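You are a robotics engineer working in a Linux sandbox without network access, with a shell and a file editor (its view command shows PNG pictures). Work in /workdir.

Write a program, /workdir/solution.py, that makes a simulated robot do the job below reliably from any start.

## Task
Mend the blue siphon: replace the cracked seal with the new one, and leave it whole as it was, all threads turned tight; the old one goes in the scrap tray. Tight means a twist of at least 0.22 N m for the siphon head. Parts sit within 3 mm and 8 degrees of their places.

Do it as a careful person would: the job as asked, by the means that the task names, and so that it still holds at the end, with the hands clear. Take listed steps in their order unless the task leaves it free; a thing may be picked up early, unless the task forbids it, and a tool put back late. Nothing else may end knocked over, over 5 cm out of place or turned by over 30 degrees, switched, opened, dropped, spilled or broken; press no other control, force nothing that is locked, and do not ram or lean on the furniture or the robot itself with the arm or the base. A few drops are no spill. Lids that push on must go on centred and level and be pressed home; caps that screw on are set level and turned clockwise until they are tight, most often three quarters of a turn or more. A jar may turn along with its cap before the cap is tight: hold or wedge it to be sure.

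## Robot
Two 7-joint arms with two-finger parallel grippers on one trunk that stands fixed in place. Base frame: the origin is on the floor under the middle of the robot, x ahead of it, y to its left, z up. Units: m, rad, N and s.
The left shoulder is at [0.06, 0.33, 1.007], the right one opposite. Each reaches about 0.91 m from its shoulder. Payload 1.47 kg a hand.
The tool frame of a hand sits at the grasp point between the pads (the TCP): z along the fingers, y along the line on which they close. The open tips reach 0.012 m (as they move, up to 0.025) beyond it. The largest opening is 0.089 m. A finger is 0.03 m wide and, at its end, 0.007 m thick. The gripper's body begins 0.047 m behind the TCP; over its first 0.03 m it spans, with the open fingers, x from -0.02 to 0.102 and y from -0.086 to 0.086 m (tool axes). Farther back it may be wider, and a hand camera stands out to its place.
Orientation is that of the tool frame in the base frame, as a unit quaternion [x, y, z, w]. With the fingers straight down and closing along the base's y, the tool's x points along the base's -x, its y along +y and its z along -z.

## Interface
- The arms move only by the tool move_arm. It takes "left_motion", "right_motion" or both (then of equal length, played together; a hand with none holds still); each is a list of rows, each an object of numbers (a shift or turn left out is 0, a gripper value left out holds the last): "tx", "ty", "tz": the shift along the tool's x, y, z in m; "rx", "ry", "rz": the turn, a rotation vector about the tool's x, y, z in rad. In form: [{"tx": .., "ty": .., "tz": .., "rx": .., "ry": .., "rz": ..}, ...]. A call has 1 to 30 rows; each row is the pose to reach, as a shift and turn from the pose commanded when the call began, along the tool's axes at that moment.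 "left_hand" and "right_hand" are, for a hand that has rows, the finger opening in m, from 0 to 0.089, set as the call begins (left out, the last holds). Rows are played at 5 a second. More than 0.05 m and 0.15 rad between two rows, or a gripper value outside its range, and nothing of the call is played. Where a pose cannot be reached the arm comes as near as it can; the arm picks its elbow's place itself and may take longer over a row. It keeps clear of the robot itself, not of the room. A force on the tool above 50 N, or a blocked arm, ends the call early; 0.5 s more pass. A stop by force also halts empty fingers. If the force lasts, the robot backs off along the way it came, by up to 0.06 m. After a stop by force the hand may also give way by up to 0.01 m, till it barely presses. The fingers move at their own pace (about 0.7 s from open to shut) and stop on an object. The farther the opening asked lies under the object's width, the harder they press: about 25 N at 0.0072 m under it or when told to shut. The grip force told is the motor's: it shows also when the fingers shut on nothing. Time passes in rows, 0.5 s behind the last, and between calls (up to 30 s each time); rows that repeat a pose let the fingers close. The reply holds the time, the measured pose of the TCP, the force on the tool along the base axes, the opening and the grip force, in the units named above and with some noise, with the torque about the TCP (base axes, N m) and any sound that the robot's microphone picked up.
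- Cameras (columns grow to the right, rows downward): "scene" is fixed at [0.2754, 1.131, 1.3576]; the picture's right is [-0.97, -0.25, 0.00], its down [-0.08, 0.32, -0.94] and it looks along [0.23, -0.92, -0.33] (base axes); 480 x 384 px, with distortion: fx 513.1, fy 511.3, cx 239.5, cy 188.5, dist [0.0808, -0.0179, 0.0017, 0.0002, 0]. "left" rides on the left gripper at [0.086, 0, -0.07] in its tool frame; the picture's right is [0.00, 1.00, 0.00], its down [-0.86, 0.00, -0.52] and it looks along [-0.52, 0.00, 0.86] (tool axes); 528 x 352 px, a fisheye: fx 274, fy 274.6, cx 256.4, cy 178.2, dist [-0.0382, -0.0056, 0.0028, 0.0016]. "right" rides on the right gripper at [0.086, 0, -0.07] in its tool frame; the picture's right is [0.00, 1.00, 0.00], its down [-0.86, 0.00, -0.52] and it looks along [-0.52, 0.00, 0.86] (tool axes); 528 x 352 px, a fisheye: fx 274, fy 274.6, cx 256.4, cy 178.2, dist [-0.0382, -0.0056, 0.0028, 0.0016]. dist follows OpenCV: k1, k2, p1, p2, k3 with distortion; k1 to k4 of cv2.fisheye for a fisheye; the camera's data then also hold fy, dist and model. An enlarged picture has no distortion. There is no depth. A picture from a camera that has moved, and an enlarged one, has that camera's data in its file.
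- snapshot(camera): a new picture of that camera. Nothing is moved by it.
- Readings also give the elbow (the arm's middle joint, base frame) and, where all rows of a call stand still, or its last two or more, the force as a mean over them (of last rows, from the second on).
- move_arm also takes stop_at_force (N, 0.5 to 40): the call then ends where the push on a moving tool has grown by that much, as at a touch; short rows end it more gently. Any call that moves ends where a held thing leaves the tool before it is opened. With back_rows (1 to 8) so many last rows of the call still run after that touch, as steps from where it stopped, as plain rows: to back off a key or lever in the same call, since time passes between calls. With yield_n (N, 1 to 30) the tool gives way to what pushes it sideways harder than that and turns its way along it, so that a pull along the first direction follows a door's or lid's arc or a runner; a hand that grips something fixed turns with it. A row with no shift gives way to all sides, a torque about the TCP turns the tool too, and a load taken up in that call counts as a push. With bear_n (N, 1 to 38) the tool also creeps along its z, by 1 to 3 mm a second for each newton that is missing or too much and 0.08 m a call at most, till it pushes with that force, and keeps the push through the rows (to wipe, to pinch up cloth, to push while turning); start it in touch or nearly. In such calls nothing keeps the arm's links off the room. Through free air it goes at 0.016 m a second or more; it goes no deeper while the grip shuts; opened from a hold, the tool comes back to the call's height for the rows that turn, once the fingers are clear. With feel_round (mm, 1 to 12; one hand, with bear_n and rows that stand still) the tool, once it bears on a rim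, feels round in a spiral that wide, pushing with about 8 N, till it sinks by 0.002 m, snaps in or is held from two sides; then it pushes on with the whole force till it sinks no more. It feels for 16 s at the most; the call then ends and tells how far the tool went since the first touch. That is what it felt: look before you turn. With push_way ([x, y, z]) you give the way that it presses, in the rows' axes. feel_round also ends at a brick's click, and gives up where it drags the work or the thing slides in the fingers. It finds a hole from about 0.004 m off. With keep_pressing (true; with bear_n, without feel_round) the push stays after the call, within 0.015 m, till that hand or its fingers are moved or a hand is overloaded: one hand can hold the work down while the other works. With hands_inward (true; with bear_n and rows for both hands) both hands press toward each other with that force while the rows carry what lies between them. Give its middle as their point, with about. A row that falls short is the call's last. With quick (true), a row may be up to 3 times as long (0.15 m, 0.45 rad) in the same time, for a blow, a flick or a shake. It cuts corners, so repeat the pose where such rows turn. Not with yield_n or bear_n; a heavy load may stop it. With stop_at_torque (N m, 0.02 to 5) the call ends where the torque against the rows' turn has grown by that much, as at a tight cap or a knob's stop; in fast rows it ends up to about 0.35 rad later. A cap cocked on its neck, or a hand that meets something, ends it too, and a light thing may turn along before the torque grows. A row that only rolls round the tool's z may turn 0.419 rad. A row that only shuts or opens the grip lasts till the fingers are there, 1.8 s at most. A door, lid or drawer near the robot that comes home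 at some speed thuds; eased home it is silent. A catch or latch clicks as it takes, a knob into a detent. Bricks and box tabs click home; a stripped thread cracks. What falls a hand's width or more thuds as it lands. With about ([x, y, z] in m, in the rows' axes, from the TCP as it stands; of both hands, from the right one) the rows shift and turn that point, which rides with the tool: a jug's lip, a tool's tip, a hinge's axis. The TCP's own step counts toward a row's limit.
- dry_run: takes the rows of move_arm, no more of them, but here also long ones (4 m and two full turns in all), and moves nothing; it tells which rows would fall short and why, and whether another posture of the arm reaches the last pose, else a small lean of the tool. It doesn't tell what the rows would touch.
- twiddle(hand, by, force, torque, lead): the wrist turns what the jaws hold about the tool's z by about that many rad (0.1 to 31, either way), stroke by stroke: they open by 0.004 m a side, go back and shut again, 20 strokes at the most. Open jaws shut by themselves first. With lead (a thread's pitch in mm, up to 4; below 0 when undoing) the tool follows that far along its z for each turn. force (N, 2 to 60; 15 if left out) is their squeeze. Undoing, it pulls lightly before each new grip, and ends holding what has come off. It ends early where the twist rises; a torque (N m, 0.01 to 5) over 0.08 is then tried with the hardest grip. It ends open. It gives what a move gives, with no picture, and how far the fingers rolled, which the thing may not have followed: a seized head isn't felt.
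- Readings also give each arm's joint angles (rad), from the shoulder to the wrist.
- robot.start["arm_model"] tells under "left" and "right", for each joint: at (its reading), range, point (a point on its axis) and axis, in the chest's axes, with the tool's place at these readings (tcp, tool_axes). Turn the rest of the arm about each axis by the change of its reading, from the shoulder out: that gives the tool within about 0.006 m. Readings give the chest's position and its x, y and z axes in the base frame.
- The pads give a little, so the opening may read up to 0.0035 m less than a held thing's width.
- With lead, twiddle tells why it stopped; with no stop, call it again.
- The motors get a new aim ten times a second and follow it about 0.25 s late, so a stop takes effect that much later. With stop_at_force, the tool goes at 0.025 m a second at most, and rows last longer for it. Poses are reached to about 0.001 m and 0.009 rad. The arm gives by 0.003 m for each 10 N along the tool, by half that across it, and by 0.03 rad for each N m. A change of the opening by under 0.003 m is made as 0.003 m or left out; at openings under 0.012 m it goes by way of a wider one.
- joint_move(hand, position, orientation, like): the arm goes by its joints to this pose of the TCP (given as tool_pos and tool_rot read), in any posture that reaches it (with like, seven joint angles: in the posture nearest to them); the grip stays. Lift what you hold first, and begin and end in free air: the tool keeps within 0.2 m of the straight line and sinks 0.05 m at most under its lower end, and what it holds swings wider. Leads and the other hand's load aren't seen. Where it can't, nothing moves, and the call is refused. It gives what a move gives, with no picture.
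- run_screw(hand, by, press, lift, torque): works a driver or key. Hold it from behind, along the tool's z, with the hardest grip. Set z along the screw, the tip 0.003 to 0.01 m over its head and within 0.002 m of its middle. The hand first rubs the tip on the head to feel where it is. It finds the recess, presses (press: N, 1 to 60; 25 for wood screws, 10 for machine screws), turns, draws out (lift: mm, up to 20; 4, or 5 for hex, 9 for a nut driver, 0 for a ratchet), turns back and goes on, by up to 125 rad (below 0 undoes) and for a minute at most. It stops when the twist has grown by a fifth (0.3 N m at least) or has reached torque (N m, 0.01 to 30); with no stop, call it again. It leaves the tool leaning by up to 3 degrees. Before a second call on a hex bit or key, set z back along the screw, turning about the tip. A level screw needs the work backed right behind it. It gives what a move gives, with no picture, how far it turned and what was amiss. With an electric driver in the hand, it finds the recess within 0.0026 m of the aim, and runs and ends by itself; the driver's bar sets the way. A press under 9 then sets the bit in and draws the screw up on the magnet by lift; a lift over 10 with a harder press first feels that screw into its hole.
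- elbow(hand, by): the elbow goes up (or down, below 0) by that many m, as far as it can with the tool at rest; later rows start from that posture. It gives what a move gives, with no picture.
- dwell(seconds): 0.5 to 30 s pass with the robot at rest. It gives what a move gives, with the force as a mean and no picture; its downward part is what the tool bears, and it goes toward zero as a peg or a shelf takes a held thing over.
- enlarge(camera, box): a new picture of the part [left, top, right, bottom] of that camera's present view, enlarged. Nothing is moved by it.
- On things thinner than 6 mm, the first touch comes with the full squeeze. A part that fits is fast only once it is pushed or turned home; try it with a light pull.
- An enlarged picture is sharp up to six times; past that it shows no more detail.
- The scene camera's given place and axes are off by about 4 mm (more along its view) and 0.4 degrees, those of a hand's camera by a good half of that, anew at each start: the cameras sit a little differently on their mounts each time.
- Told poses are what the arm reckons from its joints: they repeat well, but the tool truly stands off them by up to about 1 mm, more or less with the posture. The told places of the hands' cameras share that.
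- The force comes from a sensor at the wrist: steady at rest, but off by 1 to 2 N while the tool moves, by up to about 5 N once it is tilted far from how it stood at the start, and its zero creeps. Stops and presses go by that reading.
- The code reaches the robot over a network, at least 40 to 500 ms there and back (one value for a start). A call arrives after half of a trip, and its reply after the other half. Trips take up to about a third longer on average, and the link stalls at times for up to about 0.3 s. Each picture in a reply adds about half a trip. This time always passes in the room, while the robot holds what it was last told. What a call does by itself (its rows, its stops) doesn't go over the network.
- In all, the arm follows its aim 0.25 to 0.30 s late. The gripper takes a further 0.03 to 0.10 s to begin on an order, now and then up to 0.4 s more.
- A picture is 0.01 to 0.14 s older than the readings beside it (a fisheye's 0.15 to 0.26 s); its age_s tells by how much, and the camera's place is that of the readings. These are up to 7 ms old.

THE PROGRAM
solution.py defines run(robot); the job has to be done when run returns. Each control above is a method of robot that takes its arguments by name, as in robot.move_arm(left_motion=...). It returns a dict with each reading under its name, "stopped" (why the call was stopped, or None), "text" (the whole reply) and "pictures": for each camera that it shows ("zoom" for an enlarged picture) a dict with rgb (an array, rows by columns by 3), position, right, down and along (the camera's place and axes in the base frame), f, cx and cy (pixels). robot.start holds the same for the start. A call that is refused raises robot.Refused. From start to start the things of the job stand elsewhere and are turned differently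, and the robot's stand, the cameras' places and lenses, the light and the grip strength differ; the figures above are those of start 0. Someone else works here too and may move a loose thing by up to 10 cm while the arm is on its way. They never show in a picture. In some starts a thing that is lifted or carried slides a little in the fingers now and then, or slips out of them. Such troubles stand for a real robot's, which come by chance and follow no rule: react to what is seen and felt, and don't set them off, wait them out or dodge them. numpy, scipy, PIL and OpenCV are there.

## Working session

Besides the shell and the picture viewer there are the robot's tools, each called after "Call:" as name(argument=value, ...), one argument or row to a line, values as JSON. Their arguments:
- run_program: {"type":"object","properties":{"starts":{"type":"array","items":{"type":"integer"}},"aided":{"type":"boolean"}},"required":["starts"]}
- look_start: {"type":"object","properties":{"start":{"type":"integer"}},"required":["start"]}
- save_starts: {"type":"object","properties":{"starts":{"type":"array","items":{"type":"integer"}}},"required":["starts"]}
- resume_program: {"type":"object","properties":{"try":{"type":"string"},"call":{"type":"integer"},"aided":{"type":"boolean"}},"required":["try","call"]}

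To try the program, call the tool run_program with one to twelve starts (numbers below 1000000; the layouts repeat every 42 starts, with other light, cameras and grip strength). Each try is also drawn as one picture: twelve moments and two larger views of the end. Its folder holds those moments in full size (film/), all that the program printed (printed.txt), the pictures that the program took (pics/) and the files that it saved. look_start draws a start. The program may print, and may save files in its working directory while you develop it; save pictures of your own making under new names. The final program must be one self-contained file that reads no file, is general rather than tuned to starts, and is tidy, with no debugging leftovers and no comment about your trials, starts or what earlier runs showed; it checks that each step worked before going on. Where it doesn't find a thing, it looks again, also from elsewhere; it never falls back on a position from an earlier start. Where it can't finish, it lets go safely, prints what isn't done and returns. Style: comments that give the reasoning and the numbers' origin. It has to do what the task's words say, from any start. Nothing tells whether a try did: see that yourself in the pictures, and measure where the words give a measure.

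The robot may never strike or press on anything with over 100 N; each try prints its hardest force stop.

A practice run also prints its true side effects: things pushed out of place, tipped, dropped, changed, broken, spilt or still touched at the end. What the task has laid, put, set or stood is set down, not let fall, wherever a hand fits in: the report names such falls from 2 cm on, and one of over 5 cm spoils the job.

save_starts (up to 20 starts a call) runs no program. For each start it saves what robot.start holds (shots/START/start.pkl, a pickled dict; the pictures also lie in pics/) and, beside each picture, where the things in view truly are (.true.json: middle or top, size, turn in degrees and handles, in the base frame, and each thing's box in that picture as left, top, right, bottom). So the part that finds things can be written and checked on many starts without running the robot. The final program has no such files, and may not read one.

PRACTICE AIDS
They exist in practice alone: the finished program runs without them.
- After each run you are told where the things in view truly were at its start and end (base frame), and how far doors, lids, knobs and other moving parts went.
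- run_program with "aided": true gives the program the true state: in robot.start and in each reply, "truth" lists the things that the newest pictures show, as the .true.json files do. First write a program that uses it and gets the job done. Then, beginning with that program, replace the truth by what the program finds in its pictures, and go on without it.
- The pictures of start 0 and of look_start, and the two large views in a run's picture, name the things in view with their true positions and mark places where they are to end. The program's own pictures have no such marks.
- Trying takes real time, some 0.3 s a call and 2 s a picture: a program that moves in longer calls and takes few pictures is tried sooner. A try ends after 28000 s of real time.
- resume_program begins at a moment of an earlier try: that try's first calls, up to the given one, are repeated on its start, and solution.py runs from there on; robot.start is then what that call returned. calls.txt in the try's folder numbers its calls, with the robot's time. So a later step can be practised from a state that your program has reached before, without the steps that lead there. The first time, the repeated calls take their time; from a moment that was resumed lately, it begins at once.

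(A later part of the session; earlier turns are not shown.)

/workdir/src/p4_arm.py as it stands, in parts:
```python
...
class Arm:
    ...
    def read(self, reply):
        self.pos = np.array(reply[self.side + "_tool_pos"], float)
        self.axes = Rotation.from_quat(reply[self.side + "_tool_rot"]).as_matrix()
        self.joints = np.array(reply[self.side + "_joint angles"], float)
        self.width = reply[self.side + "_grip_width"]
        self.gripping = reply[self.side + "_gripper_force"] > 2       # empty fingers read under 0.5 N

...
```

```bash
cd /workdir; sed -n 268,515p src/p5_job.py
```

```text
                self.lies[thing] = lie
                if thing is NEW_SEAL and abs(lie.foot[2] - LINER) < 0.001 and self.support(lie.foot) == "table":
                    self.dish = lie.foot[:2]        # the dish has been moved with the seal in it
                return lie
        raise Unfinished(f"the {thing.name} is nowhere to be seen")

    def shift_flask(self, by):
        for thing in self.stack:
            self.lies[thing] = self.lies[thing].shifted(at(by, 0.0))

    def find_flask(self, arm, yaw=None):
        """Follow the flask by the uppermost thing that is home in it. Each keeps its own place in its play."""
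        while True:
            thing = self.stack[-1]
            before = self.lies[thing]
            lie = self.find(arm, thing, yaw)
            if lie.upright and abs(lie.foot[2] - before.foot[2]) < 0.001:
                self.shift_flask(lie.foot - before.foot)
                self.lies[thing] = lie
                return
            self.stack.pop()

    def free_spot(self, arm, part, tilt, yaws):
        """Where on the table this arm can set its load down with room all round."""
        room = cv2.distanceTransform(self.bare.astype(np.uint8), cv2.DIST_L2, 5) * CELL
        for column in self.columns("table"):
            room = np.minimum(room, np.linalg.norm(FIELD - column.xy, axis=-1) - column.radius)
        # Room counts up to 0.1; among equals the shorter way from the flask wins.
        score = np.minimum(room, 0.1) - 0.1 * np.linalg.norm(FIELD - self.flask, axis=-1)
        score[room < part.gape / 2 + 0.015] = -1
        options = []
        while len(options) < 6 and score.max() > -1:
            xy, best = peak(score, FIELD)
            score[np.linalg.norm(FIELD - xy, axis=-1) < 0.02] = -1
            stances = self.stances(arm, part, resting(part, xy, TABLE), tilt, yaws(at(xy, TABLE)))
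            options += [(cost - 100 * best, xy, pose.yaw) for cost, pose in stances[:1]]
        if not options:
            raise Unfinished(f"there is no free spot on the table for the {part.name}")
        return min(options, key=lambda option: option[0])[1:]


# ---------------------------------------------------------------------------------------------------------
# The job
# ---------------------------------------------------------------------------------------------------------
def righting_tilt(axis):
    """The hand's tilt at which a part stands upright whose axis in the tool frame is this."""
    return np.arctan2(axis[0], -axis[2])


def table_tilt(axis):
    """The nearest to that at which the camera (below -25 degrees) and the wrist (over 55) stay off the table."""
    return 0.0 if endwise(axis) else np.clip(righting_tilt(axis), -25 * DEG, 55 * DEG)


class Job(Bench):
    def __init__(self, robot):
        super().__init__(robot)
        self.turner = self.holder = None
        self.holding = False        # the holder is at the flask
        self.first_yaw = None       # of the head, as it was found
        self.undone = 0.0           # how far the head is turned back from tight
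        self.tight = False          # the head is back on, and tight

    # Taking ----------------------------------------------------------------------------------------------

    @staticmethod
    def grip_yaws(arm, part, lie):
        """The yaws at which the fingers close between lever and spout, or square to a lying part; None for any."""
        if not has_heading(part, lie):
            return None
        low, high = arm.yaw_range(lie.foot, 12 * DEG)
        step = np.pi if part is HEAD or abs(lie.axes[2, 2]) > 0.3 else np.pi / 2
        return np.arange(low + (yaw_of(lie.axes) - low) % step, high, step)

    def choose_hand(self, part, goal):
        """Pairs of arm and pose, the best first, to take the part so that it can be set down at its goal."""
        lie = self.lies[part]
        target = {"flask": resting(part, self.flask, part.seat), "tray": resting(part, self.lies[TRAY].foot, LINER)}
        tilts = (0, 4, -4, 8, -8, 12, -12, 16, -16, 24, 32) if lie.upright else (0, 12, -12, 20, -20, 25, -25)
        options = []
        for arm in self.arms:
            for tilt in np.array(tilts) * DEG:
                ends = self.stances(arm, part, target[goal], tilt)[:1] if goal in target else [(0.0, None)]
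                for cost, pose in self.stances(arm, part, lie, tilt, self.grip_yaws(arm, part, lie))[:4] * len(ends):
                    cost += ends[0][0] + abs(tilt) / (4 * DEG) + 1.5 * self.parked(arm)
                    axis = tool_axes(pose.yaw, tilt).T @ lie.axes[:, 2]
                    if endwise(axis):       # this only gets it away from something that it has rolled against
                        cost += 60
                    elif goal == "table":   # any lean that the hand can't take out may topple the part again
                        cost += min(abs(righting_tilt(axis) - table_tilt(axis)) / (2 * DEG), 45)
                    options.append((cost, arm, pose))
        return [option[1:] for option in sorted(options, key=lambda option: option[0])]

    def close_on(self, arm, part, pose, squeeze):
        """From above, go down round the part and grip it. Where that fails, go back up."""
        hover, lie = arm.pose, self.lies[part]
        width = part.corners()[:, 2].max() if endwise(arm.axes.T @ lie.axes[:, 2]) else part.width
        # A stop at force takes effect 0.25 s late, so the rows are short.
        if not (arm.go(raised(pose, HOVER / 2), step=0.005, stop_at_force=6)
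                or arm.go(pose, step=0.005, stop_at_force=6)):
            arm.fingers(width - squeeze)
            if not arm.gripping:
                arm.fingers(arm.opening - PINCH)
            if arm.gripping and abs(arm.width - width) < 0.005:
                return True
            arm.fingers(part.gape)
        self.failed_grips.append((middle(part, lie), pose.yaw))
        arm.go(hover, step=0.01)
        return False

    def take(self, arm, part, pose):
        """Measure the part and lift it, with about this pose. False if it isn't as it was thought to be."""
        self.park(self.other(arm))
        if arm.opening != part.gape:
            arm.fingers(part.gape)
        before = self.lies[part]
        if part in self.stack:
            self.find_flask(arm, pose.yaw)
        else:
            self.find(arm, part, pose.yaw)
        lie = self.lies[part]
        yaw = pose.yaw
        if has_heading(part, lie):
            yaw += wrap(yaw_of(lie.axes) - yaw_of(before.axes))
        if apart(lie.foot, before.foot) > 0.02 or lie.upright != before.upright or abs(yaw - pose.yaw) > 10 * DEG:
            return False
        pose = grip_pose(part, lie, yaw, pose.tilt)
        self.travel(arm, raised(pose, HOVER + (0.02 if part is HEAD else 0.0)))
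        # It may have been moved while the hand was on its way.
        score, seen = match(arm.close_up(middle(part, lie), part.radius + 0.03), part.shape, [lie], 0.015)[0]
        if score < 0.4 or apart(seen.foot, lie.foot) > 0.006 or not self.close_on(arm, part, pose, PINCH):
            return False
        self.lift(arm, part)
        return True

    def lift(self, arm, part):
        """Draw the gripped part straight up, slowly for as long as it is inside another."""
        arm.hold(part, self.lies.pop(part))
        if part in self.stack:
            self.stack.remove(part)
        start = arm.pose
        arm.go(raised(start, 0.012), step=0.003, free=False)
        arm.go(raised(start, HOVER + 0.005), step=0.01)

    def recover(self):
        """After a slip: get the hands clear, and find out where and how the part has come to lie."""
        arm = next(arm for arm in self.arms if arm.load)
        part, xy = arm.load, middle(arm.load, arm.carried())[:2]
        arm.load = None
        arm.go(arm.within_reach(raised(arm.pose, 0.05)), step=0.01)
        arm.fingers(part.gape)
        floor = {"table": TABLE}.get(self.support(at(xy, TABLE)), LINER)
        if apart(xy, self.flask) < 0.03:
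            floor = part.seat + (LOOSE if part is HEAD else 0.0)
        self.lies[part] = resting(part, xy, floor)
        self.let_flask_go()
        self.check(arm, part)

    # Setting down ----------------------------------------------------------------------------------------

    @staticmethod
    def set_pose(arm, xy, floor, yaw, tilt):
        """The pose that has the load's band over xy and its lowest corner on the floor."""
        axes = tool_axes(yaw, tilt)
        lie = Lie(axes @ arm.grip.foot, axes @ arm.grip.axes)
        return Pose(at(xy[:2] - middle(arm.load, lie)[:2], floor - floor_of(arm.load, lie)), yaw, tilt)

    def lower(self, arm, pose):
        """Lower the load until it touches. Returns how far above the pose that was; NaN if it never did."""
        # The head's foot has to pass over the valve, which stands 0.036 above it.
        self.travel(arm, raised(pose, HOVER + (0.025 if arm.load is HEAD else 0.0)))
        stopped = (arm.go(raised(pose, 0.025), step=0.005, stop_at_force=4)
                   or arm.go(raised(pose, 0.011), step=0.003, stop_at_force=4)
                   or arm.go(raised(pose, -0.011), step=0.001, free=False, stop_at_force=3))
        return np.nan if stopped in (None, FELL_SHORT) else arm.pos[2] - pose.pos[2]

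    def insert(self, arm, yaw, tilt):
        """Bring the loaded seal or valve home. Where that fails, draw it back and return False.

        The fits have about a millimetre of play, and camera and arm are off by as much. Feeling round in touch
        would rock the flask along. So the part is lifted and tried again, each time where the opening most
        likely is, given where that was seen and where the part has been stopped so far.
        """
        part, opening = arm.load, self.lies[self.stack[-1]].foot[:2]
        pose = self.set_pose(arm, opening, part.seat, yaw, tilt)
        short = self.lower(arm, pose)
        offsets = square((0, 0), 0.004, 0.0001)
        chance = np.exp(-np.linalg.norm(offsets, axis=-1) / 0.0008)
        for _ in range(24):
            missed = arm.carried().foot[:2] - opening
            self.note("  tap", missed * 1000, short * 1000)
            if not part.catch < short < part.catch + 0.007:
                break
            chance *= 1 - 0.95 * np.exp(-(np.linalg.norm(offsets - missed, axis=-1) / 0.001)**4)
            # The blur stands for the 0.0004 by which the arm strays from its aim.
            aim = pose._replace(pos=pose.pos + at(peak(cv2.GaussianBlur(chance, (0, 0), 4), offsets)[0], 0.0))
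            arm.go(raised(aim, short + 0.003))
            arm.go(raised(aim, -0.006), step=0.001, free=False, stop_at_force=3)
            short = arm.pos[2] - pose.pos[2]
        if -0.005 < short <= part.catch:
            return True
        arm.go(raised(arm.pose, HOVER), step=0.005)
        return False

    def let_go(self, arm, floor):
        part, lie = arm.load, arm.carried()
        arm.load = None
        self.lies[part] = resting(part, middle(part, lie), floor, yaw_of(lie.axes))
        # A seal springs back by 0.003; this opening frees it and still fits into the tray.
        arm.fingers(part.gape if part is HEAD else arm.width + 0.014)
        arm.go(raised(arm.pose, HOVER + (0.02 if part is HEAD else 0.0)), step=0.01)

    def set_aside(self, arm):
        """Stand the load on the table, as nearly upright as the hand can turn it."""
        axis = arm.grip.axes[:, 2]
        tilt = table_tilt(axis)

        def yaws(point):
            inward = np.mean(arm.yaw_range(point))
            if tilt > 30 * DEG:
                # Slantwise, since fingers in line with the forearm flip the wrist over; and the wrist, which is
                # then low and 0.2 behind the fingers, stays away from the flask.
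                slants = inward + np.array([-90, -75, -60, 60, 75, 90]) * DEG
                return [yaw for yaw in slants if apart(point[:2] + 0.2 * heading(yaw), self.flask) > 0.15]
            # What will lie again is laid crosswise, where the hand can tilt either way.
            if endwise(axis):
                return inward + np.array([-20, 0, 20]) * DEG
            if abs(righting_tilt(axis) - tilt) > 20 * DEG:
                return inward + np.array([-90, 90]) * DEG
            return None

        for _ in range(3):
            xy, yaw = self.free_spot(arm, arm.load, tilt, yaws)
            if np.isfinite(self.lower(arm, self.set_pose(arm, xy, TABLE, yaw, tilt))):
                return self.let_go(arm, TABLE)
            self.bare &= np.linalg.norm(FIELD - xy, axis=-1) > 0.03        # there is no table under it
            arm.go(raised(arm.pose, HOVER), step=0.01)
        raise Unfinished(f"the {arm.load.name} could not be set down")

    def put_in_tray(self, arm):
        tilt = arm.pose.tilt
        xy = self.find(arm, TRAY).foot
        stances = self.stances(arm, arm.load, resting(arm.load, xy, LINER), tilt)
        if stances and np.isfinite(self.lower(arm, self.set_pose(arm, xy, LINER, stances[0][1].yaw, tilt))):
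            self.let_go(arm, LINER)
            self.find(arm, TRAY)        # it may have been moved while the hand was on its way
        else:
            self.set_aside(arm)
```

```bash
cd /workdir; cat src/p2_view.py src/p3_fine.py
```

```text
# ---------------------------------------------------------------------------------------------------------
# Pictures
# ---------------------------------------------------------------------------------------------------------
# Hue range (degrees) and saturation range of each paint. Sun and shade change a paint's brightness tenfold
# but these only a little, so brightness is left out.
PAINTS = {
    "red": (-20, 21, 0.60, 1.0),
    "yellow": (33, 57, 0.60, 1.0),
    "flask": (198, 234, 0.66, 1.0),
    "table": (183, 226, 0.20, 0.66),
}


def paint_mask(rgb, paint):
    hue, saturation, value = cv2.split(cv2.cvtColor(rgb.astype(np.float32) / 255, cv2.COLOR_RGB2HSV))
    low, high, pale, deep = PAINTS[paint]
    # Below 4 % of full brightness the grain decides the hue.
    return ((hue - low) % 360 <= high - low) & (saturation >= pale) & (saturation <= deep) & (value > 0.04)


class View:
    """A picture with its camera. shift corrects the camera's told place."""

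    def __init__(self, picture, shift=(0.0, 0.0, 0.0)):
        self.picture = picture
        self.rgb = np.asarray(picture["rgb"])
        self.position = np.array(picture["position"], float) + shift
        u, _, vt = np.linalg.svd(np.array([picture["right"], picture["down"], picture["along"]], float).T)
        self.axes = u @ vt

    def project(self, points):
        """Pixels of points; those behind the camera come out far outside the picture."""
        x, y, z = np.moveaxis((np.asarray(points, float) - self.position) @ self.axes, -1, 0)
        model, k = self.picture.get("model"), self.picture.get("dist")
        if model == "fisheye":
            r = np.hypot(x, y) + 1e-12
            t = np.arctan2(r, z)
            scale = t * (1 + k[0] * t**2 + k[1] * t**4 + k[2] * t**6 + k[3] * t**8) / r
            u, v, valid = x * scale, y * scale, t < 1.0          # the lens goes black beyond 1 rad
        else:
            valid = z > 0.5 * np.hypot(x, y)
            u, v = x / np.where(valid, z, 1), y / np.where(valid, z, 1)
            if model == "radial":
                r2 = u * u + v * v
                gain = 1 + k[0] * r2 + k[1] * r2**2 + k[4] * r2**3
                u, v = (u * gain + 2 * k[2] * u * v + k[3] * (r2 + 2 * u * u),
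                        v * gain + k[2] * (r2 + 2 * v * v) + 2 * k[3] * u * v)
        f = self.picture["f"]
        pixels = np.stack([f * u + self.picture["cx"], self.picture.get("fy", f) * v + self.picture["cy"]], -1)
        return np.where(valid[..., None], pixels, -1e3)

    def sees(self, points):
        pixels = self.project(points)
        return ((pixels >= 0) & (pixels <= np.array(self.rgb.shape[1::-1]) - 1)).all(-1)

    def sample(self, points, image=None):
        """Values of the picture, or of an image made from it, at a 2-d array of points; 0 where unseen."""
        image = self.rgb if image is None else image
        pixels = self.project(points).astype(np.float32)
        return cv2.remap(image.astype(np.float32), pixels[..., 0], pixels[..., 1], cv2.INTER_LINEAR)

    def share(self, paint, points):
        return self.sample(points, paint_mask(self.rgb, paint))


def square(centre, half, cell):
    """Ground coordinates of a square of cells: x grows along the first index, y along the second."""
    steps = np.arange(-half, half + cell / 2, cell)
    return np.stack(np.meshgrid(centre[0] + steps, centre[1] + steps, indexing="ij"), -1)


def ring_mean(image, inner, outer, cell):
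    """For each cell, the image's mean between two distances from it."""
    distance = np.linalg.norm(square((0, 0), np.ceil(outer / cell) * cell, cell), axis=-1)
    kernel = ((distance >= inner) & (distance <= outer)).astype(np.float32)
    return cv2.filter2D(image.astype(np.float32), -1, kernel / kernel.sum(), borderType=cv2.BORDER_CONSTANT)


def peak(score, cells):
    index = np.unravel_index(np.argmax(score), score.shape)
    return cells[index], float(score[index])


# ---------------------------------------------------------------------------------------------------------
# Finding things from afar. Each view is laid onto level planes; a thing lies where the views agree.
# ---------------------------------------------------------------------------------------------------------
CELL = 0.004
FIELD = square((0.58, 0.0), 0.42, CELL)         # all of the table that the arms can reach


def spot_flask(views):
    """The flask's axis: deep blue fills its body in every view, and ends at its sides."""
    score = np.zeros(FIELD.shape[:2])
    for view in views:
        blue = paint_mask(view.rgb, "flask")
        away = FIELD - view.position[:2]
        across = away[..., ::-1] * [-1, 1] / (np.linalg.norm(away, axis=-1, keepdims=True) + 1e-9)
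        weights = {-0.055: -0.5, -0.03: 1, 0.0: 1, 0.03: 1, 0.055: -0.5}
        heights = (0.03, 0.05, 0.07, 0.09)
        seen = sum(weight * view.sample(at(FIELD + offset * across, TABLE + z), blue)
                   for offset, weight in weights.items() for z in heights) / (3 * len(heights))
        # The root favours a place that all views support over one that a single view fills.
        score += np.sqrt(np.clip(seen, 0, 1))
    place, best = peak(cv2.GaussianBlur(score, (0, 0), 1.5), FIELD)
    return place if best > 1.15 else None


def bare_table(views, flask):
    """Cells that show the table's paint in a view that isn't looking at them through the flask."""
    votes = np.zeros(FIELD.shape[:2])
    for view in views:
        hidden = np.zeros(votes.shape, bool)
        for z in np.arange(0.0, 0.14, 0.02):
            crossing = FIELD + (view.position[:2] - FIELD) * z / (view.position[2] - TABLE)
            hidden |= np.linalg.norm(crossing - flask, axis=-1) < FLASK_RADIUS + 0.008
        votes += (view.share("table", at(FIELD, TABLE)) > 0.5) & ~hidden
    bare = cv2.morphologyEx((votes > 0).astype(np.uint8), cv2.MORPH_OPEN, np.ones((3, 3), np.uint8))
    labels = cv2.connectedComponents(bare, connectivity=4)[1]
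    around = labels[(np.linalg.norm(FIELD - flask, axis=-1) < 0.15) & (bare > 0)]
    return labels == np.bincount(around).argmax() if around.size else bare > 0


def spot_board(bare):
    """The x of the instruction board's foot: behind it, only narrow strips of the table show."""
    widths = bare.sum(axis=1)
    rows = np.flatnonzero(widths > 0.4 * widths.max())
    return FIELD[rows[-1], 0, 0] - 0.02          # the board may stand askew by that much


def spot_tray(views, bare):
    """The middle of the yellow tray, which is 0.1 wide and 0.028 high."""
    yellow = [view.share("yellow", at(FIELD, TABLE + 0.014)) for view in views]
    agreed = np.minimum(sum(yellow), 2) / 2
    score = ring_mean(agreed, 0, 0.05, CELL) - ring_mean(agreed, 0.07, 0.085, CELL)
    place, best = peak(score * (ring_mean(bare, 0.07, 0.1, CELL) > 0.2), FIELD)
    return place if best > 0.4 else None


def spot_new_seal(views, bare):
    """A red ring at table level, seen twice. The board's red drawings have no table around them."""
    scores = []
    for view in views:
        red = view.share("red", at(FIELD, TABLE + 0.016))
        scores.append(np.clip(ring_mean(red, 0, 0.017, CELL) - 2 * ring_mean(red, 0.028, 0.04, CELL), 0, 1))
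    second = np.sort(scores, axis=0)[-2]
    place, best = peak(second * (ring_mean(bare, 0.05, 0.1, CELL) > 0.2), FIELD)
    return place if best > 0.3 else None


# ---------------------------------------------------------------------------------------------------------
# Measuring things from close by: a model's outline is laid onto the edges in the picture.
# ---------------------------------------------------------------------------------------------------------
# A tone is the least of some weighted sums of log red, log green, log blue and 1. Logarithms make it the same
# in sun and shade; the weights make the step from the surroundings to the thing about 1 or more.
TONES = {"red": [(2, -2, 0, 0)], "yellow": [(0, 2, -2, 0), (-3, 3, 0, 2.4)], "grey": [(3, 0, -3, 0)],
         "dark": [(0, 0, -2, 0), (-2, 0, 0, 1), (3, 0, -3, 2.25)], "bright": [(2, 0, 0, 0)]}
# Steel on the blue table makes such a step too. So an edge counts only where the tone inside it reaches this
# much: half of what the part's own paint has at its palest.
PALEST = {"red": 0.5, "yellow": 0.6, "dark": 1.0, "grey": -np.inf, "bright": -np.inf}

# The ways a fit may move its model: each row is a shift and a turn, in the base frame.
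SLIDE, RISE, SPIN = np.eye(6)[:2], np.eye(6)[2:3], np.eye(6)[5:]


class Patch:
    """The tones that a view shows around a point, laid on the level plane through that point."""

    def __init__(self, view, tones, centre, half, cell):
        self.eye, self.level, self.cell = view.position, centre[2], cell
        grid = square(centre, half, cell).transpose(1, 0, 2)
        self.corner = grid[0, 0]
        blur = max(0.5 * cell * view.picture["f"] / np.linalg.norm(centre - self.eye), 0.8)
        # 4 % of full brightness is added so that the grain in dark places doesn't count.
        logs = cv2.GaussianBlur(np.log(view.rgb.astype(np.float32) / 255 + 0.04), (0, 0), blur)
        logs = np.where(view.sees(at(grid, self.level))[..., None], view.sample(at(grid, self.level), logs), np.nan)
        self.images = {tone: np.min([logs @ np.float32(form[:3]) + form[3] for form in TONES[tone]], axis=0)
                       for tone in tones}

    def flat(self, points):
        rays = points - self.eye
        return (self.eye[:2] + rays[..., :2] / rays[..., 2:] * (self.level - self.eye[2]) - self.corner) / self.cell

    def outline(self, pieces, lie, spacing):
        """Points on the pieces' common outline, their outward directions in the patch, and their weights.

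        Lower edges weigh less: seen at a glancing angle, the wall above them mirrors what lies around it.
        """
        solids = [lie.place(piece) for piece in pieces]
        flats = [self.flat(solid).astype(np.float32) for solid in solids]
        hulls = [cv2.convexHull(flat, returnPoints=False)[:, 0] for flat in flats]
        found = []
        for solid, flat, hull in zip(solids, flats, hulls):
            ring = np.r_[hull, hull[0]]
            sides = np.diff(flat[ring], axis=0)
            marks = np.r_[0, np.cumsum(np.linalg.norm(sides, axis=1))]
            along = np.arange(spacing / 2 / self.cell, marks[-1], spacing / self.cell)
            side = sides[np.searchsorted(marks, along) - 1]
            normals = side[:, ::-1] * [1, -1] / np.linalg.norm(side, axis=1, keepdims=True)
            points = np.stack([np.interp(along, marks, values) for values in solid[ring].T], axis=1)
            weights = np.where(points[:, 2] > solid[:, 2].mean() - 0.005, 1.0, 0.25)
            free = [all(cv2.pointPolygonTest(f[h], tuple(pixel), False) < 0 for f, h in zip(flats, hulls))
                    for pixel in self.flat(points) + normals * 0.0005 / self.cell]
            found.append((points[free], normals[free], weights[free]))
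        return map(np.concatenate, zip(*found))


def extent(shape, lie):
    """The middle of a shape as it lies, and its radius about that."""
    points = lie.place(np.concatenate([piece for pieces in shape.values() for piece in pieces]))
    centre = (points.min(axis=0) + points.max(axis=0)) / 2
    return centre, np.linalg.norm(points - centre, axis=1).max()


def match(view, shape, lies, reach, count=1):
    """Shift each lie over level ground, by up to reach, to where most of its outline is on edges.

    Returns pairs of that share and the lie, the best first; for each lie, count such places.
    """
    cell, band = 0.001, 2           # the tone is compared 2 mm inside and outside the outline
    centre, size = extent(shape, lies[0])
    patch = Patch(view, shape, centre, reach + 3 * size + 0.04, cell)
    n = round(reach / cell)
    shifts = square((0, 0), n * cell, cell).transpose(1, 0, 2)
    results = []
    for lie in lies:
        score, total = np.zeros(shifts.shape[:2], np.float32), 0.0
        for tone, pieces in shape.items():
            points, normals, weights = patch.outline(pieces, lie, 0.002)
            pairs = patch.flat(points)[:, None] + np.array([[-band], [band]]) * normals[:, None]
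            for pair, weight in zip(np.rint(pairs).astype(int), weights):
                inner, outer = (patch.images[tone][v - n:v + n + 1, u - n:u + n + 1] for u, v in pair)
                score += weight * np.fmin(np.fmax(inner - outer, 0), 1) * (inner > PALEST[tone])
            total += weights.sum()
        score = cv2.GaussianBlur(score / total, (0, 0), 1.0)
        # What lies above the patch's plane is nearer to the camera, so it moves by less.
        scale = (patch.eye[2] - points[:, 2].mean()) / (patch.eye[2] - patch.level)
        for _ in range(count):
            shift, best = peak(score, shifts)
            results.append((best, lie.shifted(at(shift * scale, 0.0))))
            score[np.linalg.norm(shifts - shift, axis=-1) < 2 * size] = 0
    return sorted(results, key=lambda result: -result[0])


def settle(view, shape, lie, *freedoms):
    """Draw the outline onto the nearest edges.

    Returns the share of the outline that ends within 0.4 mm of an edge, and the lie.
    """
    cell, freedoms = 0.0002, np.concatenate(freedoms)
    centre, size = extent(shape, lie)
    patch = Patch(view, shape, centre, 1.3 * size + 0.012, cell)
    for reach in (0.003, 0.002, 0.001, 0.001):
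        pivot = extent(shape, lie)[0]
        offsets = np.arange(-round(reach / cell) - 1, round(reach / cell) + 2)
        found = []
        for tone, pieces in shape.items():
            points, normals, weights = patch.outline(pieces, lie, 0.0006)
            pixels = patch.flat(points)
            probes = (pixels[:, None] + offsets[:, None] * normals[:, None]).astype(np.float32)
            profile = cv2.remap(patch.images[tone], probes[..., 0], probes[..., 1], cv2.INTER_LINEAR,
                                borderMode=cv2.BORDER_REPLICATE)
            fall = np.fmax(profile[:, :-2] - profile[:, 2:], 0) * (profile > PALEST[tone]).any(axis=1)[:, None]
            fall *= np.abs(np.arange(fall.shape[1]) - fall.argmax(axis=1)[:, None]) <= 2
            steps = fall.sum(axis=1) / 2
            misses = cell * (fall @ offsets[1:-1]) / (2 * steps + 1e-9)
            speeds = freedoms[:, None, :3] + np.cross(freedoms[:, None, 3:], points - pivot)
            slopes = ((patch.flat(points + 1e-5 * speeds) - pixels) * normals).sum(axis=-1).T * cell / 1e-5
            found.append((slopes, misses, np.minimum(steps, 1), weights))
        slopes, misses, steps, weights = map(np.concatenate, zip(*found))
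        amounts = np.zeros(len(freedoms))
        for spread in np.geomspace(reach, 0.0002, 8):        # edges of other things count less and less
            trust = np.sqrt(weights * steps / (1 + ((misses - slopes @ amounts) / spread)**2))
            amounts = np.linalg.lstsq(slopes * trust[:, None], misses * trust, rcond=1e-4)[0]
        shift, turn = np.split(amounts @ freedoms, 2)
        if np.linalg.norm(shift) > 0.015 or np.linalg.norm(turn) > 0.6:      # there is no such thing here
            return 0.0, lie
        turn = Rotation.from_rotvec(turn).as_matrix()
        lie = Lie(pivot + turn @ (lie.foot - pivot) + shift, turn @ lie.axes)
    return np.average((np.abs(misses - slopes @ amounts) < 0.0004) & (steps > 0.25), weights=weights), lie


def recognise(view, thing, guess, reach):
    """How the thing lies, if it is within reach of the guess, else None. Its height comes from its size."""
    xy, floor, face = middle(thing, guess), floor_of(thing, guess), thing.face or thing.shape
    freedoms = [SLIDE] + [SPIN] * (len(thing.yaws) > 1)
    score, rough = match(view, face, [resting(thing, xy, floor, yaw * DEG) for yaw in thing.yaws], reach)[0]
    share, lie = settle(view, face, rough, *freedoms)
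    if thing.leans:         # with its height free, an outline may also swell onto the edge of what lies under it
        free_share, free = settle(view, face, rough, *freedoms, RISE)
        if free_share > share - 0.05 and abs(free.foot[2] - floor) < 0.015:
            share, lie = free_share, free
    fits = [(share if score > 0.4 else 0.0, lie)]
    # Nine tenths of a round part's outline lie on edges, but only seven tenths of the head's, which is partly
    # grey on grey. With a quarter less, the thing may have tipped.
    if thing.leans and fits[0][0] < (0.55 if thing is HEAD else 0.68):
        for lean in thing.leans:
            lies = [resting(thing, xy, floor, yaw * DEG, lean * DEG) for yaw in range(0, 360, 15)]
            for score, lie in match(view, thing.shape, lies, reach)[:4]:
                # A round part looks the same however it is turned about its own axis.
                turns = np.c_[np.zeros((3, 3)), lie.axes.T][:3 if thing is HEAD else 2]
                share, tipped = settle(view, thing.shape, lie, SLIDE, turns)
                if score > 0.4 and not tipped.upright:
                    fits.append((share - 0.1, tipped))          # it has more ways to fit by chance
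    share, lie = max(fits, key=lambda fit: fit[0])
    if share < (0.35 if thing in (HEAD, TRAY) else 0.5):
        return None
    if thing is not HEAD and not lie.upright:       # a round part: let its x axis lie the way it leans
        axis = lie.axes[:, 2]
        lie = resting(thing, middle(thing, lie), floor, bearing(axis), np.arccos(np.clip(axis[2], -1, 1)))
    return lie


def levelled(view, thing, lie, floor):
    """The lie, moved along the line of sight until it rests on a floor of this height."""
    ray = lie.place(thing.top * UP) - view.position
    return lie.shifted(ray * (floor - floor_of(thing, lie)) / ray[2])
```

```bash
cd /workdir; cat src/hooks.py src/x_eng.py; cat probe.py ed.py lg.sh mkresume.py; ls runs | tail -20
```

```text
# ======== practice only ========
import json, traceback, time
np.set_printoptions(precision=1, suppress=True, linewidth=220)
TRUE_NAME = {"head": "siphon head", "valve": "brass valve", "cracked seal": "cracked seal", "new seal": "new seal", "flask": "siphon flask", "scrap tray": "scrap tray"}
MID = {"head": .035, "valve": .0125, "cracked seal": .009, "new seal": .009, "flask": -.074, "scrap tray": .014}
class Spy:
    def __init__(s, r):
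        s._r = r; s.start = r.start; s.truth = {}; s.n = 0; s.log = open("moves.txt", "w"); s.ev = open("log.txt", "w"); s.looks = []; s._note(r.start); s.fresh = []; s.Refused = r.Refused
    def _note(s, rep):
        for t in rep.get("truth", []): s.truth[t["name"]] = t
    def say(s, *a):
        line = " ".join(("%.2f" % x if isinstance(x, float) else str(x)) for x in (s.n,) + a)
        s.ev.write(line + "\n"); s.ev.flush()
    def __getattr__(s, name):
        f = getattr(s._r, name)
        def g(**kw):
            rep = f(**kw); s.n += 1; s._note(rep); s.fresh = [t["name"] for t in rep.get("truth", [])]
            if name == "move_arm":
                h = "left" if "left_motion" in kw else "right"
                R = Rotation.from_quat(rep[h + "_tool_rot"]).as_matrix()
                extra = [k for k in rep if "joints allow" not in k and not k.startswith(('left_', 'right_', 'chest', 'time', 'stopped', 'text', 'truth', 'pictures', 'arm_model'))]
                line = f"{s.n} t{rep['time']} {h[0]} n{len(kw[h+'_motion'])} {rep[h+'_tool_pos']} yaw {np.degrees(np.arctan2(-R[0,1],R[1,1])):.1f} tilt {np.degrees(np.arctan2(R[2,0],-R[2,2])):.1f} F{rep[h+'_contact_force']} T{rep[h+'_ft_torque']} w{rep[h+'_grip_width']} {rep[h+'_gripper_force']} q{rep[h+'_joint angles']} el{rep[h+'_elbow']} {(rep['stopped'] or '')[:200]} {[(k, rep[k]) for k in extra]}"
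                s.log.write(line + "\n"); s.log.flush()
                if extra or (rep["stopped"] and "stop_at_force" not in kw): s.say("  !", h, (rep["stopped"] or "")[:200], [(k, rep[k]) for k in extra])
            return rep
        return g
_look = Bench.look
def look(self, arm, thing, guess, pose):
    view, lie = _look(self, arm, thing, guess, pose); r = self.robot
    t = r.truth.get(TRUE_NAME[thing.name]) if TRUE_NAME[thing.name] in r.fresh else None
    r.looks.append(dict(call=r.n, side=arm.side, kind=thing.name, tag="top", guess=guess.foot.tolist(), gaxes=guess.axes.tolist(), truth=t, pos=arm.pos.tolist(), axes=arm.axes.tolist(), cam=list(map(float, view.picture["position"])), b=None if arm.camera_error is None else arm.camera_error.tolist()))
    json.dump(r.looks, open("looks.json", "w"))
    if lie is None: r.say("look", arm.side[0], thing.name, "NONE", t and (t["centre"], t.get("tilt")))
    else:
        c = lie.place(MID[thing.name] * UP)
        r.say("look", arm.side[0], thing.name, "yaw %.0f" % (arm.pose.yaw / DEG), c * 1000, "y %.1f lean %.0f" % (yaw_of(lie.axes) / DEG, np.arccos(min(lie.axes[2, 2], 1)) / DEG), "q", LASTQ[-1:], "dguess", (lie.foot - guess.foot) * 1000, *(("err", (c - t["centre"]) * 1000, t["yaw"], t.get("tilt")) if t else ()))
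    return view, lie
Bench.look = look
LASTQ = []
_settle = settle
def settle(*a):
    r = _settle(*a); LASTQ.append(round(float(r[0]), 2)); return r
def logged(cls, name, show=lambda self, res: res):
    f = getattr(cls, name)
    def g(self, *a, **k):
        res = f(self, *a, **k)
        self.robot.say(name, *[getattr(x, "name", getattr(x, "side", x if isinstance(x, str) else "")) for x in a], "->", show(self, res)); return res
    setattr(cls, name, g)
logged(Bench, "calibrate", lambda s, r: [a.camera_error if a.camera_error is None else a.camera_error * 1000 for a in s.arms])
logged(Bench, "scan", lambda s, r: [x.foot * 1000 for x in r])
logged(Job, "choose_hand", lambda s, r: r and (r[0][0].side, round(r[0][1].yaw / DEG), round(r[0][1].tilt / DEG)))
logged(Job, "take"); logged(Job, "move"); logged(Job, "recover"); logged(Job, "set_head_on"); logged(Job, "screw_head_down")
logged(Job, "lower", lambda s, r: round(float(r) * 1000, 1))
Job.note = lambda self, *a: self.robot.say(*a)
import pickle
THINGS = {t.name: t for t in (HEAD, VALVE, NEW_SEAL, OLD_SEAL, NECK, TRAY)}
def dump(j):
    st = dict(lies={t.name: tuple(l) for t, l in j.lies.items()}, stack=[t.name for t in j.stack], bare=np.packbits(j.bare), turner=j.turner.side,
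              plain={k: getattr(j, k) for k in ("dish", "board", "first_yaw", "undone", "failed_grips")},
              arms=[dict(pose=tuple(a.pose), plain={k: getattr(a, k) for k in ("aim_pos", "aim_axes", "opening", "camera_error")}) for a in j.arms])
    pickle.dump(st, open("state_%d.pkl" % j.robot.n, "wb"))
_step = Job.step
def step(self):
    dump(self); return _step(self)
Job.step = step
_untwist = Arm.untwist
def untwist(self):
    q = self.joints
    try: _untwist(self)
    except Exception as e: self.robot.say("untwist refused", repr(e)); raise
    self.robot.say("untwist", self.side, q, "->", self.joints, (self.pos - self.pose.pos) * 1000)
Arm.untwist = untwist
def restore(robot, st):
    robot.start.setdefault("pictures", {})
    for c in ("left", "right"): robot.start["pictures"].update(robot.snapshot(camera=c)["pictures"])
    robot.start.update({k: v for k, v in robot.dwell(seconds=0.5).items() if k != "pictures"})
    j = Job(Spy(robot))
    j.lies = {THINGS[n]: Lie(*l) for n, l in st["lies"].items()}; j.stack = [THINGS[n] for n in st["stack"]]
    j.bare = np.unpackbits(st["bare"])[:FIELD.shape[0] * FIELD.shape[1]].reshape(FIELD.shape[:2]) > 0
    j.__dict__.update(st["plain"])
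    for a, s in zip(j.arms, st["arms"]): a.pose = Pose(*s["pose"]); a.__dict__.update(s["plain"])
    j.turner, j.holder = j.arms if st["turner"] == "left" else j.arms[::-1]
    return j
_mend = Job.mend
def mend(self):
    try: _mend(self)
    except Exception:
        self.robot.say(traceback.format_exc()); raise
    finally: self.robot.say("calls", self.robot.n)
Job.mend = mend
_run = run
def run(robot):
    _run(Spy(robot))
def topple(j, part, up=-20, down=55):
    arm = j.turner; lie = j.find(arm, part)
    pose = j.stances(arm, part, lie, up * DEG)[0][1]
    assert j.take(arm, part, pose)
    xy, yaw = j.free_spot(arm, part, down * DEG, lambda p: np.mean(arm.yaw_range(p)) + np.array([-60, -45, 45, 60]) * DEG)
    j.lower(arm, j.set_pose(arm, np.array(xy), TABLE, yaw, down * DEG)); j.let_go(arm, TABLE); j.check(arm, part)
    j.robot.say("=== toppled", part.name)
np.set_printoptions(precision=1, suppress=True, linewidth=200)
class T:
    def __init__(s, r): s._r = r; s.start = r.start; s.truth = {}; s.last = None; s.Refused = r.Refused; s.n = 0
    def __getattr__(s, name):
        f = getattr(s._r, name)
        def g(**kw):
            rep = f(**kw); s.last = rep; s.n += 1
            s.truth = {t["name"]: t for t in rep.get("truth", [])}
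            return rep
        return g
    def st(s):
        o = []
        for n in ("siphon flask", "cracked seal", "brass valve", "siphon head"):
            t = s.truth.get(n)
            o.append("%d,%d,%d y%d t%d" % (*np.rint(np.array(t["centre"]) * 1000), t["yaw"], t["tilt"]) if t else "-")
        return " | ".join(o)
def rel(r):
    a, b = (r.truth.get(n, r.truth["cracked seal"]) for n in ("cracked seal", "brass valve"))
    return np.array([a["yaw"], b["yaw"], a["tilt"], b["tilt"]])
def loosen(j):
    j.survey()
    j.turner, j.holder = sorted(j.arms, key=lambda arm: apart(arm.shoulder, j.flask))
    turner = j.turner
    j.park(j.holder); turner.fingers(HEAD.gape); j.hold_flask()
    high = turner.yaw_range(at(j.flask, 0), 12 * DEG)[1]
    for _ in range(14):
        j.grip_head(0)
        j.stroke(min(high - turner.pose.yaw, max(THREAD + 45 * DEG - j.undone, 60 * DEG)))
        if j.undone > THREAD + 20 * DEG: break
        turner.fingers(HEAD.gape); turner.go(raised(turner.pose, 0.06), step=0.02)
    turner.fingers(HEAD.width - PINCH)
    p = turner.pose._replace(pos=turner.pos.copy())
    turner.go(raised(p, 0.012), step=0.003, free=False); turner.go(raised(p, 0.05), step=0.01)
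    for cam in ("scene", j.holder.side, "scene"):
        j.robot.snapshot(camera=cam)
        if "cracked seal" in j.robot.truth and "brass valve" in j.robot.truth: break
    return p
def run(robot):
    r = T(robot); j = Job(r); p = loosen(j); arm = j.turner; H = j.holder.side
    rng = np.random.default_rng(int(abs(p.pos[0]) * 1e4))
    xy, z0 = p.pos[:2].copy(), p.pos[2]
    last = [rel(r)]; log = open("log.txt", "w"); count = {}
    def chk(tag):
        now = rel(r); count[tag] = count.get(tag, 0) + 1
        extra = [(k, r.last[k]) for k in r.last if "joints allow" not in k and not k.startswith(('left_', 'right_', 'chest', 'time', 'stopped', 'text', 'truth', 'pictures', 'arm_model'))]
        kick = np.abs((now - last[0] + 180) % 360 - 180).max() > 2.5
        line = "%s %d %s %s F%s H%s %s %s %s" % ("KICK" if kick else "", i, tag, (arm.pos - at(xy, z0)) * 1000, r.last[arm.side + "_contact_force"], r.last[H + "_contact_force"], r.st(), "S" if r.last["stopped"] else "", extra or "")
        log.write(line + "\n"); log.flush()
        if kick: print(i, tag, now - last[0])
        last[0] = now
        if now[2:].max() > 5: raise StopIteration
    def P(off, dz): return Pose(at(xy + off, z0 + dz), p.yaw - 5 * DEG, 0.0)
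    def centred():
        nonlocal xy
        xy = arm.pos[:2] + 0.0003 * (np.array(r.last[arm.side + "_contact_force"][:2]) - f0[:2])
    try:
        for i in range(60):
            off = heading(rng.uniform(0, 7)) * 0.0007 * rng.uniform()
            arm.go(P(off, 0.009), step=0.003); chk("top"); f0 = np.array(r.last[arm.side + "_contact_force"])
            arm.go(P(off, 0.0035), step=0.001, free=False, stop_at_force=3)
            if arm.pos[2] > z0 + 0.005:
                chk("rim"); arm.feel_round(0.004, 8); chk("feel")
                if arm.pos[2] < z0 + 0.002: centred(); z0 = arm.pos[2] + 0.0002
            else:
                chk("edge-in")
                v = i % 3 if i > 14 else i % 2
                if v == 0:
                    arm.go(P(0 * off, -0.003), step=0.001, free=False, stop_at_force=3); chk("capture"); centred(); z0 = arm.pos[2]
                elif v == 1:
                    arm.fingers(HEAD.width + 0.008); chk("drop")
                    arm.go(P(0 * off, 0.0), step=0.001); arm.fingers(HEAD.width - PINCH); chk("regrip"); centred(); z0 = arm.pos[2]
                else:
                    off = heading(rng.uniform(0, 7)) * 0.0012
                    arm.go(P(off, 0.0035), step=0.001, free=False); chk("shift")
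                    arm.go(P(off, -0.003), step=0.001, free=False, stop_at_force=4); chk("capture-loaded")
            arm.go(P(0 * off, 0.0035), step=0.001, free=False); chk("release")
    except StopIteration: pass
    print(count)
def run(robot):
    seen = {}
    for rep in [robot.start] + [robot.snapshot(camera=c) for c in ("scene", "left", "right")]:
        for t in rep.get("truth", []):
            if "new seal" in t["name"] or "valve" in t["name"] or "head" in t["name"]: seen[t["name"]] = (t["centre"], t["yaw"], t["tilt"])
    print(seen)
def edit(p,pairs):
    s=open(p).read()
    for a,b in pairs:
        assert s.count(a)==1,(s.count(a),a)
        s=s.replace(a,b)
    open(p,'w').write(s)
def cut(p,a,b,new):
    s=open(p).read(); assert s.count(a)==1,(s.count(a),a); i=s.index(a); j=s.index(b,i) if b else len(s); open(p,'w').write(s[:i]+new+s[j:])
J='src/p5_job.py'; F='src/p3_fine.py'; B='src/p1_base.py'; A='src/p4_arm.py'; V='src/p2_view.py'
#!/bin/sh
# compact log: lg.sh run_dir [from call]
awk -v a=${2:-0} '$1+0>=a && $1 ~ /^[0-9]+$/' runs/$1/log.txt | grep -v "joints allow" | awk '{ if ($2=="tap") {t=t" "$0; gsub(/[0-9]+ +tap/,"|",t)} else { if (t!="") {gsub(/ +/," ",t); print "   taps" t; t=""}; print } }' | sed 's/ \+/ /g; s/dguess/dg/; s/y -0.0 lean 0 //' | cut -c1-${3:-330}
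# usage: mkresume.py RUN CALL [steps] [python snippet run before the steps]
import sys,base64,subprocess
run,call=sys.argv[1:3]; n=int(sys.argv[3]) if len(sys.argv)>3 else 24; pre=sys.argv[4] if len(sys.argv)>4 else 'pass'
subprocess.run('sh build.sh hooks.py',shell=True,check=True)
b=base64.b64encode(open(f'runs/{run}/state_{call}.pkl','rb').read()).decode()
open('solution.py','a').write(f'''
import base64
def run(robot):
    j = restore(robot, pickle.loads(base64.b64decode("{b}")))
    try:
        {pre}
        for _ in range({n}):
            try: j.step()
            except Dropped: j.recover()
            if j.tight: break
    except Exception as e:
        print("FAILED", repr(e)); j.robot.say(traceback.format_exc())
    print(j.undone_steps(), j.robot.n)
''')
048_start60
049_start60
050_start60
051_start60
052_start60
053_start60
054_start60
055_start60
056_start53
056_start54
056_start55
056_start56
056_start57
056_start58
056_start59
056_start60
056_start61
056_start62
056_start63
056_start64
```

```bash
cd /workdir; ls runs | grep 043; grep -n "untwist\|fell short\|Unfinished\|Traceback" runs/043_start56/log.txt | cut -c1-400; python3 - <<'E'
import re
L=open('runs/043_start56/moves.txt').read().splitlines()
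for l in L[-26:]:
    print(re.sub(r' F\[.*?\] T\[.*?\]','',l)[:260])
E
```

```text
043_start53
043_start54
043_start55
043_start56
043_start57
043_start58
043_start59
043_start60
043_start61
043_start62
043_start63
043_start64
127:512 untwist refused Refused('it found no way there; nothing moved')
129:513 Traceback (most recent call last):
156:    raise Unfinished(f"the {arm.side} arm was stopped on its way: {stopped}")
157:<run_path>.Unfinished: the left arm was stopped on its way: the arm fell short
162:515 untwist refused Refused('it found no way there; nothing moved')
484 t745.1 l n1 [0.5647, 0.0837, 1.0144] yaw -75.3 tilt 0.1 w0.0488 16.4 q[1.272, 0.492, -1.068, 1.515, 0.433, 1.391, 2.004] el[0.151, 0.1901, 1.2532]  []
485 t747.1 l n7 [0.4676, 0.2237, 1.013] yaw -74.7 tilt 0.1 w0.0488 16.5 q[1.491, -0.433, -1.059, 2.087, -0.387, 1.302, 2.421] el[0.098, 0.4329, 1.2839]  []
486 t749.2 l n7 [0.4678, 0.2242, 0.8479] yaw -74.6 tilt 0.0 w0.0488 16.2 q[1.953, -0.213, -1.693, 2.379, -0.307, 0.761, 2.323] el[0.1341, 0.374, 1.292]  []
487 t751.4 l n8 [0.4681, 0.2238, 0.8072] yaw -74.6 tilt -0.1 w0.0488 16.3 q[2.208, -0.326, -1.969, 2.395, -0.487, 0.677, 2.45] el[0.1659, 0.3919, 1.2779]  []
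488 t753.0 l n5 [0.4682, 0.2241, 0.7937] yaw -74.6 tilt -0.1 w0.0488 16.9 q[2.265, -0.363, -2.037, 2.395, -0.546, 0.653, 2.491] el[0.177, 0.3971, 1.2719]  []
489 t756.4 l n23 [0.4681, 0.224, 0.7826] yaw -74.6 tilt -0.1 w0.0488 16.4 q[2.309, -0.393, -2.089, 2.395, -0.595, 0.632, 2.525] el[0.1853, 0.4, 1.268] stopped in row 14 (left hand): the force on the tool changed by as much as was asked; the commanded pose now 
490 t758.0 l n4 [0.4681, 0.224, 0.7826] yaw -74.6 tilt -0.1 w0.0757 0.1 q[2.309, -0.393, -2.089, 2.395, -0.595, 0.632, 2.525] el[0.1853, 0.4, 1.268]  []
491 t760.1 l n7 [0.4681, 0.224, 0.8429] yaw -74.6 tilt -0.2 w0.0757 0.0 q[1.997, -0.227, -1.738, 2.382, -0.332, 0.747, 2.34] el[0.1381, 0.376, 1.2911]  []
492 t762.1 l n7 [0.4369, 0.1779, 0.8562] yaw -124.8 tilt 0.1 w0.0757 0.0 q[1.868, -0.389, -1.464, 2.414, -0.534, 0.84, 1.749] el[0.1411, 0.416, 1.2803]  []
495 t765.9 l n4 [0.437, 0.1781, 0.8561] yaw -124.6 tilt -0.0 w0.0437 0.1 q[1.868, -0.389, -1.466, 2.414, -0.532, 0.84, 1.751] el[0.1411, 0.416, 1.2803]  []
496 t767.3 l n3 [0.4364, 0.1788, 0.9571] yaw -124.6 tilt 0.0 w0.0437 0.1 q[1.648, -0.517, -1.119, 2.258, -0.503, 1.176, 1.761] el[0.1169, 0.451, 1.2728]  []
497 t769.1 l n5 [0.5563, 0.0834, 1.0062] yaw -86.4 tilt 0.2 w0.0437 0.1 q[2.749, -0.478, -2.049, 1.567, -0.431, 1.367, 2.377] el[0.2219, 0.3472, 1.2559]  []
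500 t771.6 l n1 [0.5507, 0.082, 1.0059] yaw -91.3 tilt 0.2 w0.0437 0.0 q[2.717, -0.468, -2.016, 1.597, -0.431, 1.353, 2.304] el[0.2181, 0.3491, 1.258]  []
503 t774.2 l n2 [0.5509, 0.1359, 0.9959] yaw -91.3 tilt 0.2 w0.0437 0.2 q[2.51, -0.389, -1.951, 1.726, -0.379, 1.283, 2.19] el[0.1929, 0.367, 1.2712]  []
506 t777.3 l n5 [0.5514, 0.135, 0.9759] yaw -91.3 tilt 0.0 w0.0437 0.1 q[2.529, -0.398, -1.984, 1.766, -0.387, 1.23, 2.196] el[0.197, 0.3669, 1.269]  []
507 t778.9 l n5 [0.5518, 0.1364, 0.9555] yaw -91.3 tilt 0.0 w0.0437 0.0 q[2.532, -0.419, -1.998, 1.806, -0.412, 1.183, 2.211] el[0.2019, 0.3701, 1.266]  []
508 t781.0 l n4 [0.5515, 0.1363, 0.9562] yaw -91.8 tilt 0.0 w0.0207 18.0 q[2.531, -0.419, -1.995, 1.806, -0.412, 1.185, 2.204] el[0.2009, 0.3711, 1.2659]  []
509 t782.6 l n5 [0.551, 0.136, 0.9685] yaw -91.8 tilt 0.0 w0.0207 17.9 q[2.522, -0.407, -1.981, 1.785, -0.398, 1.213, 2.196] el[0.1979, 0.369, 1.268]  []
510 t784.0 l n4 [0.551, 0.1362, 1.0015] yaw -91.8 tilt 0.0 w0.0207 18.1 q[2.51, -0.384, -1.951, 1.714, -0.372, 1.297, 2.176] el[0.1919, 0.3662, 1.2712]  []
511 t786.3 l n8 [0.6108, 0.0082, 1.0007] yaw -92.3 tilt -0.2 w0.0207 17.7 q[3.058, -1.011, -1.744, 1.028, -1.004, 1.719, 2.47] el[0.3159, 0.3, 1.1551]  [('left hand out of reach, approached as far as the arm can', 'row 7 (row 7: joint 1 at its end (1 is at the
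512 t787.3 l n6 [0.6034, 0.0147, 1.0333] yaw -91.9 tilt -0.2 w0.0207 18.1 q[3.061, -1.005, -1.656, 0.977, -1.047, 1.81, 2.477] el[0.3131, 0.2981, 1.16]  [('left hand out of reach, approached as far as the arm can', 'row 2 (row 2: joint 1 at its end (1 is at th
513 t788.2 l n2 [0.6034, 0.0145, 1.0333] yaw -91.9 tilt -0.2 w0.0207 18.1 q[3.061, -1.03, -1.613, 0.976, -1.087, 1.829, 2.487] el[0.3159, 0.2979, 1.1562]  [('left hand out of reach, approached as far as the arm can', 'row 1 (row 1: joint 1 at its end (1 is at 
514 t789.1 l n2 [0.6041, 0.0134, 1.0331] yaw -91.9 tilt -0.2 w0.0207 17.9 q[3.068, -1.03, -1.616, 0.967, -1.089, 1.831, 2.484] el[0.3163, 0.2961, 1.156]  [('left hand out of reach, approached as far as the arm can', 'row 1 (row 1: joint 1 at its end (1 is at t
515 t790.0 l n5 [0.6009, 0.0158, 1.0436] yaw -91.9 tilt -0.3 w0.0207 18.4 q[3.065, -0.99, -1.653, 0.963, -1.038, 1.826, 2.471] el[0.311, 0.297, 1.164]  [('left hand out of reach, approached as far as the arm can', 'row 1 (row 1: joint 1 at its end (1 is at the
516 t790.9 l n2 [0.6013, 0.0149, 1.0435] yaw -91.5 tilt -0.4 w0.0207 17.9 q[3.068, -1.014, -1.611, 0.956, -1.08, 1.843, 2.489] el[0.313, 0.2961, 1.16]  [('left hand out of reach, approached as far as the arm can', 'row 1 (row 1: joint 1 at its end (1 is at the
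517 t792.3 r n4 [0.3107, -0.3993, 1.1504] yaw 55.2 tilt -0.0 w0.0745 0.1 q[-0.527, -0.691, 0.145, 2.096, 0.094, 1.728, 1.778] el[-0.063, -0.2501, 1.2661]  []
```

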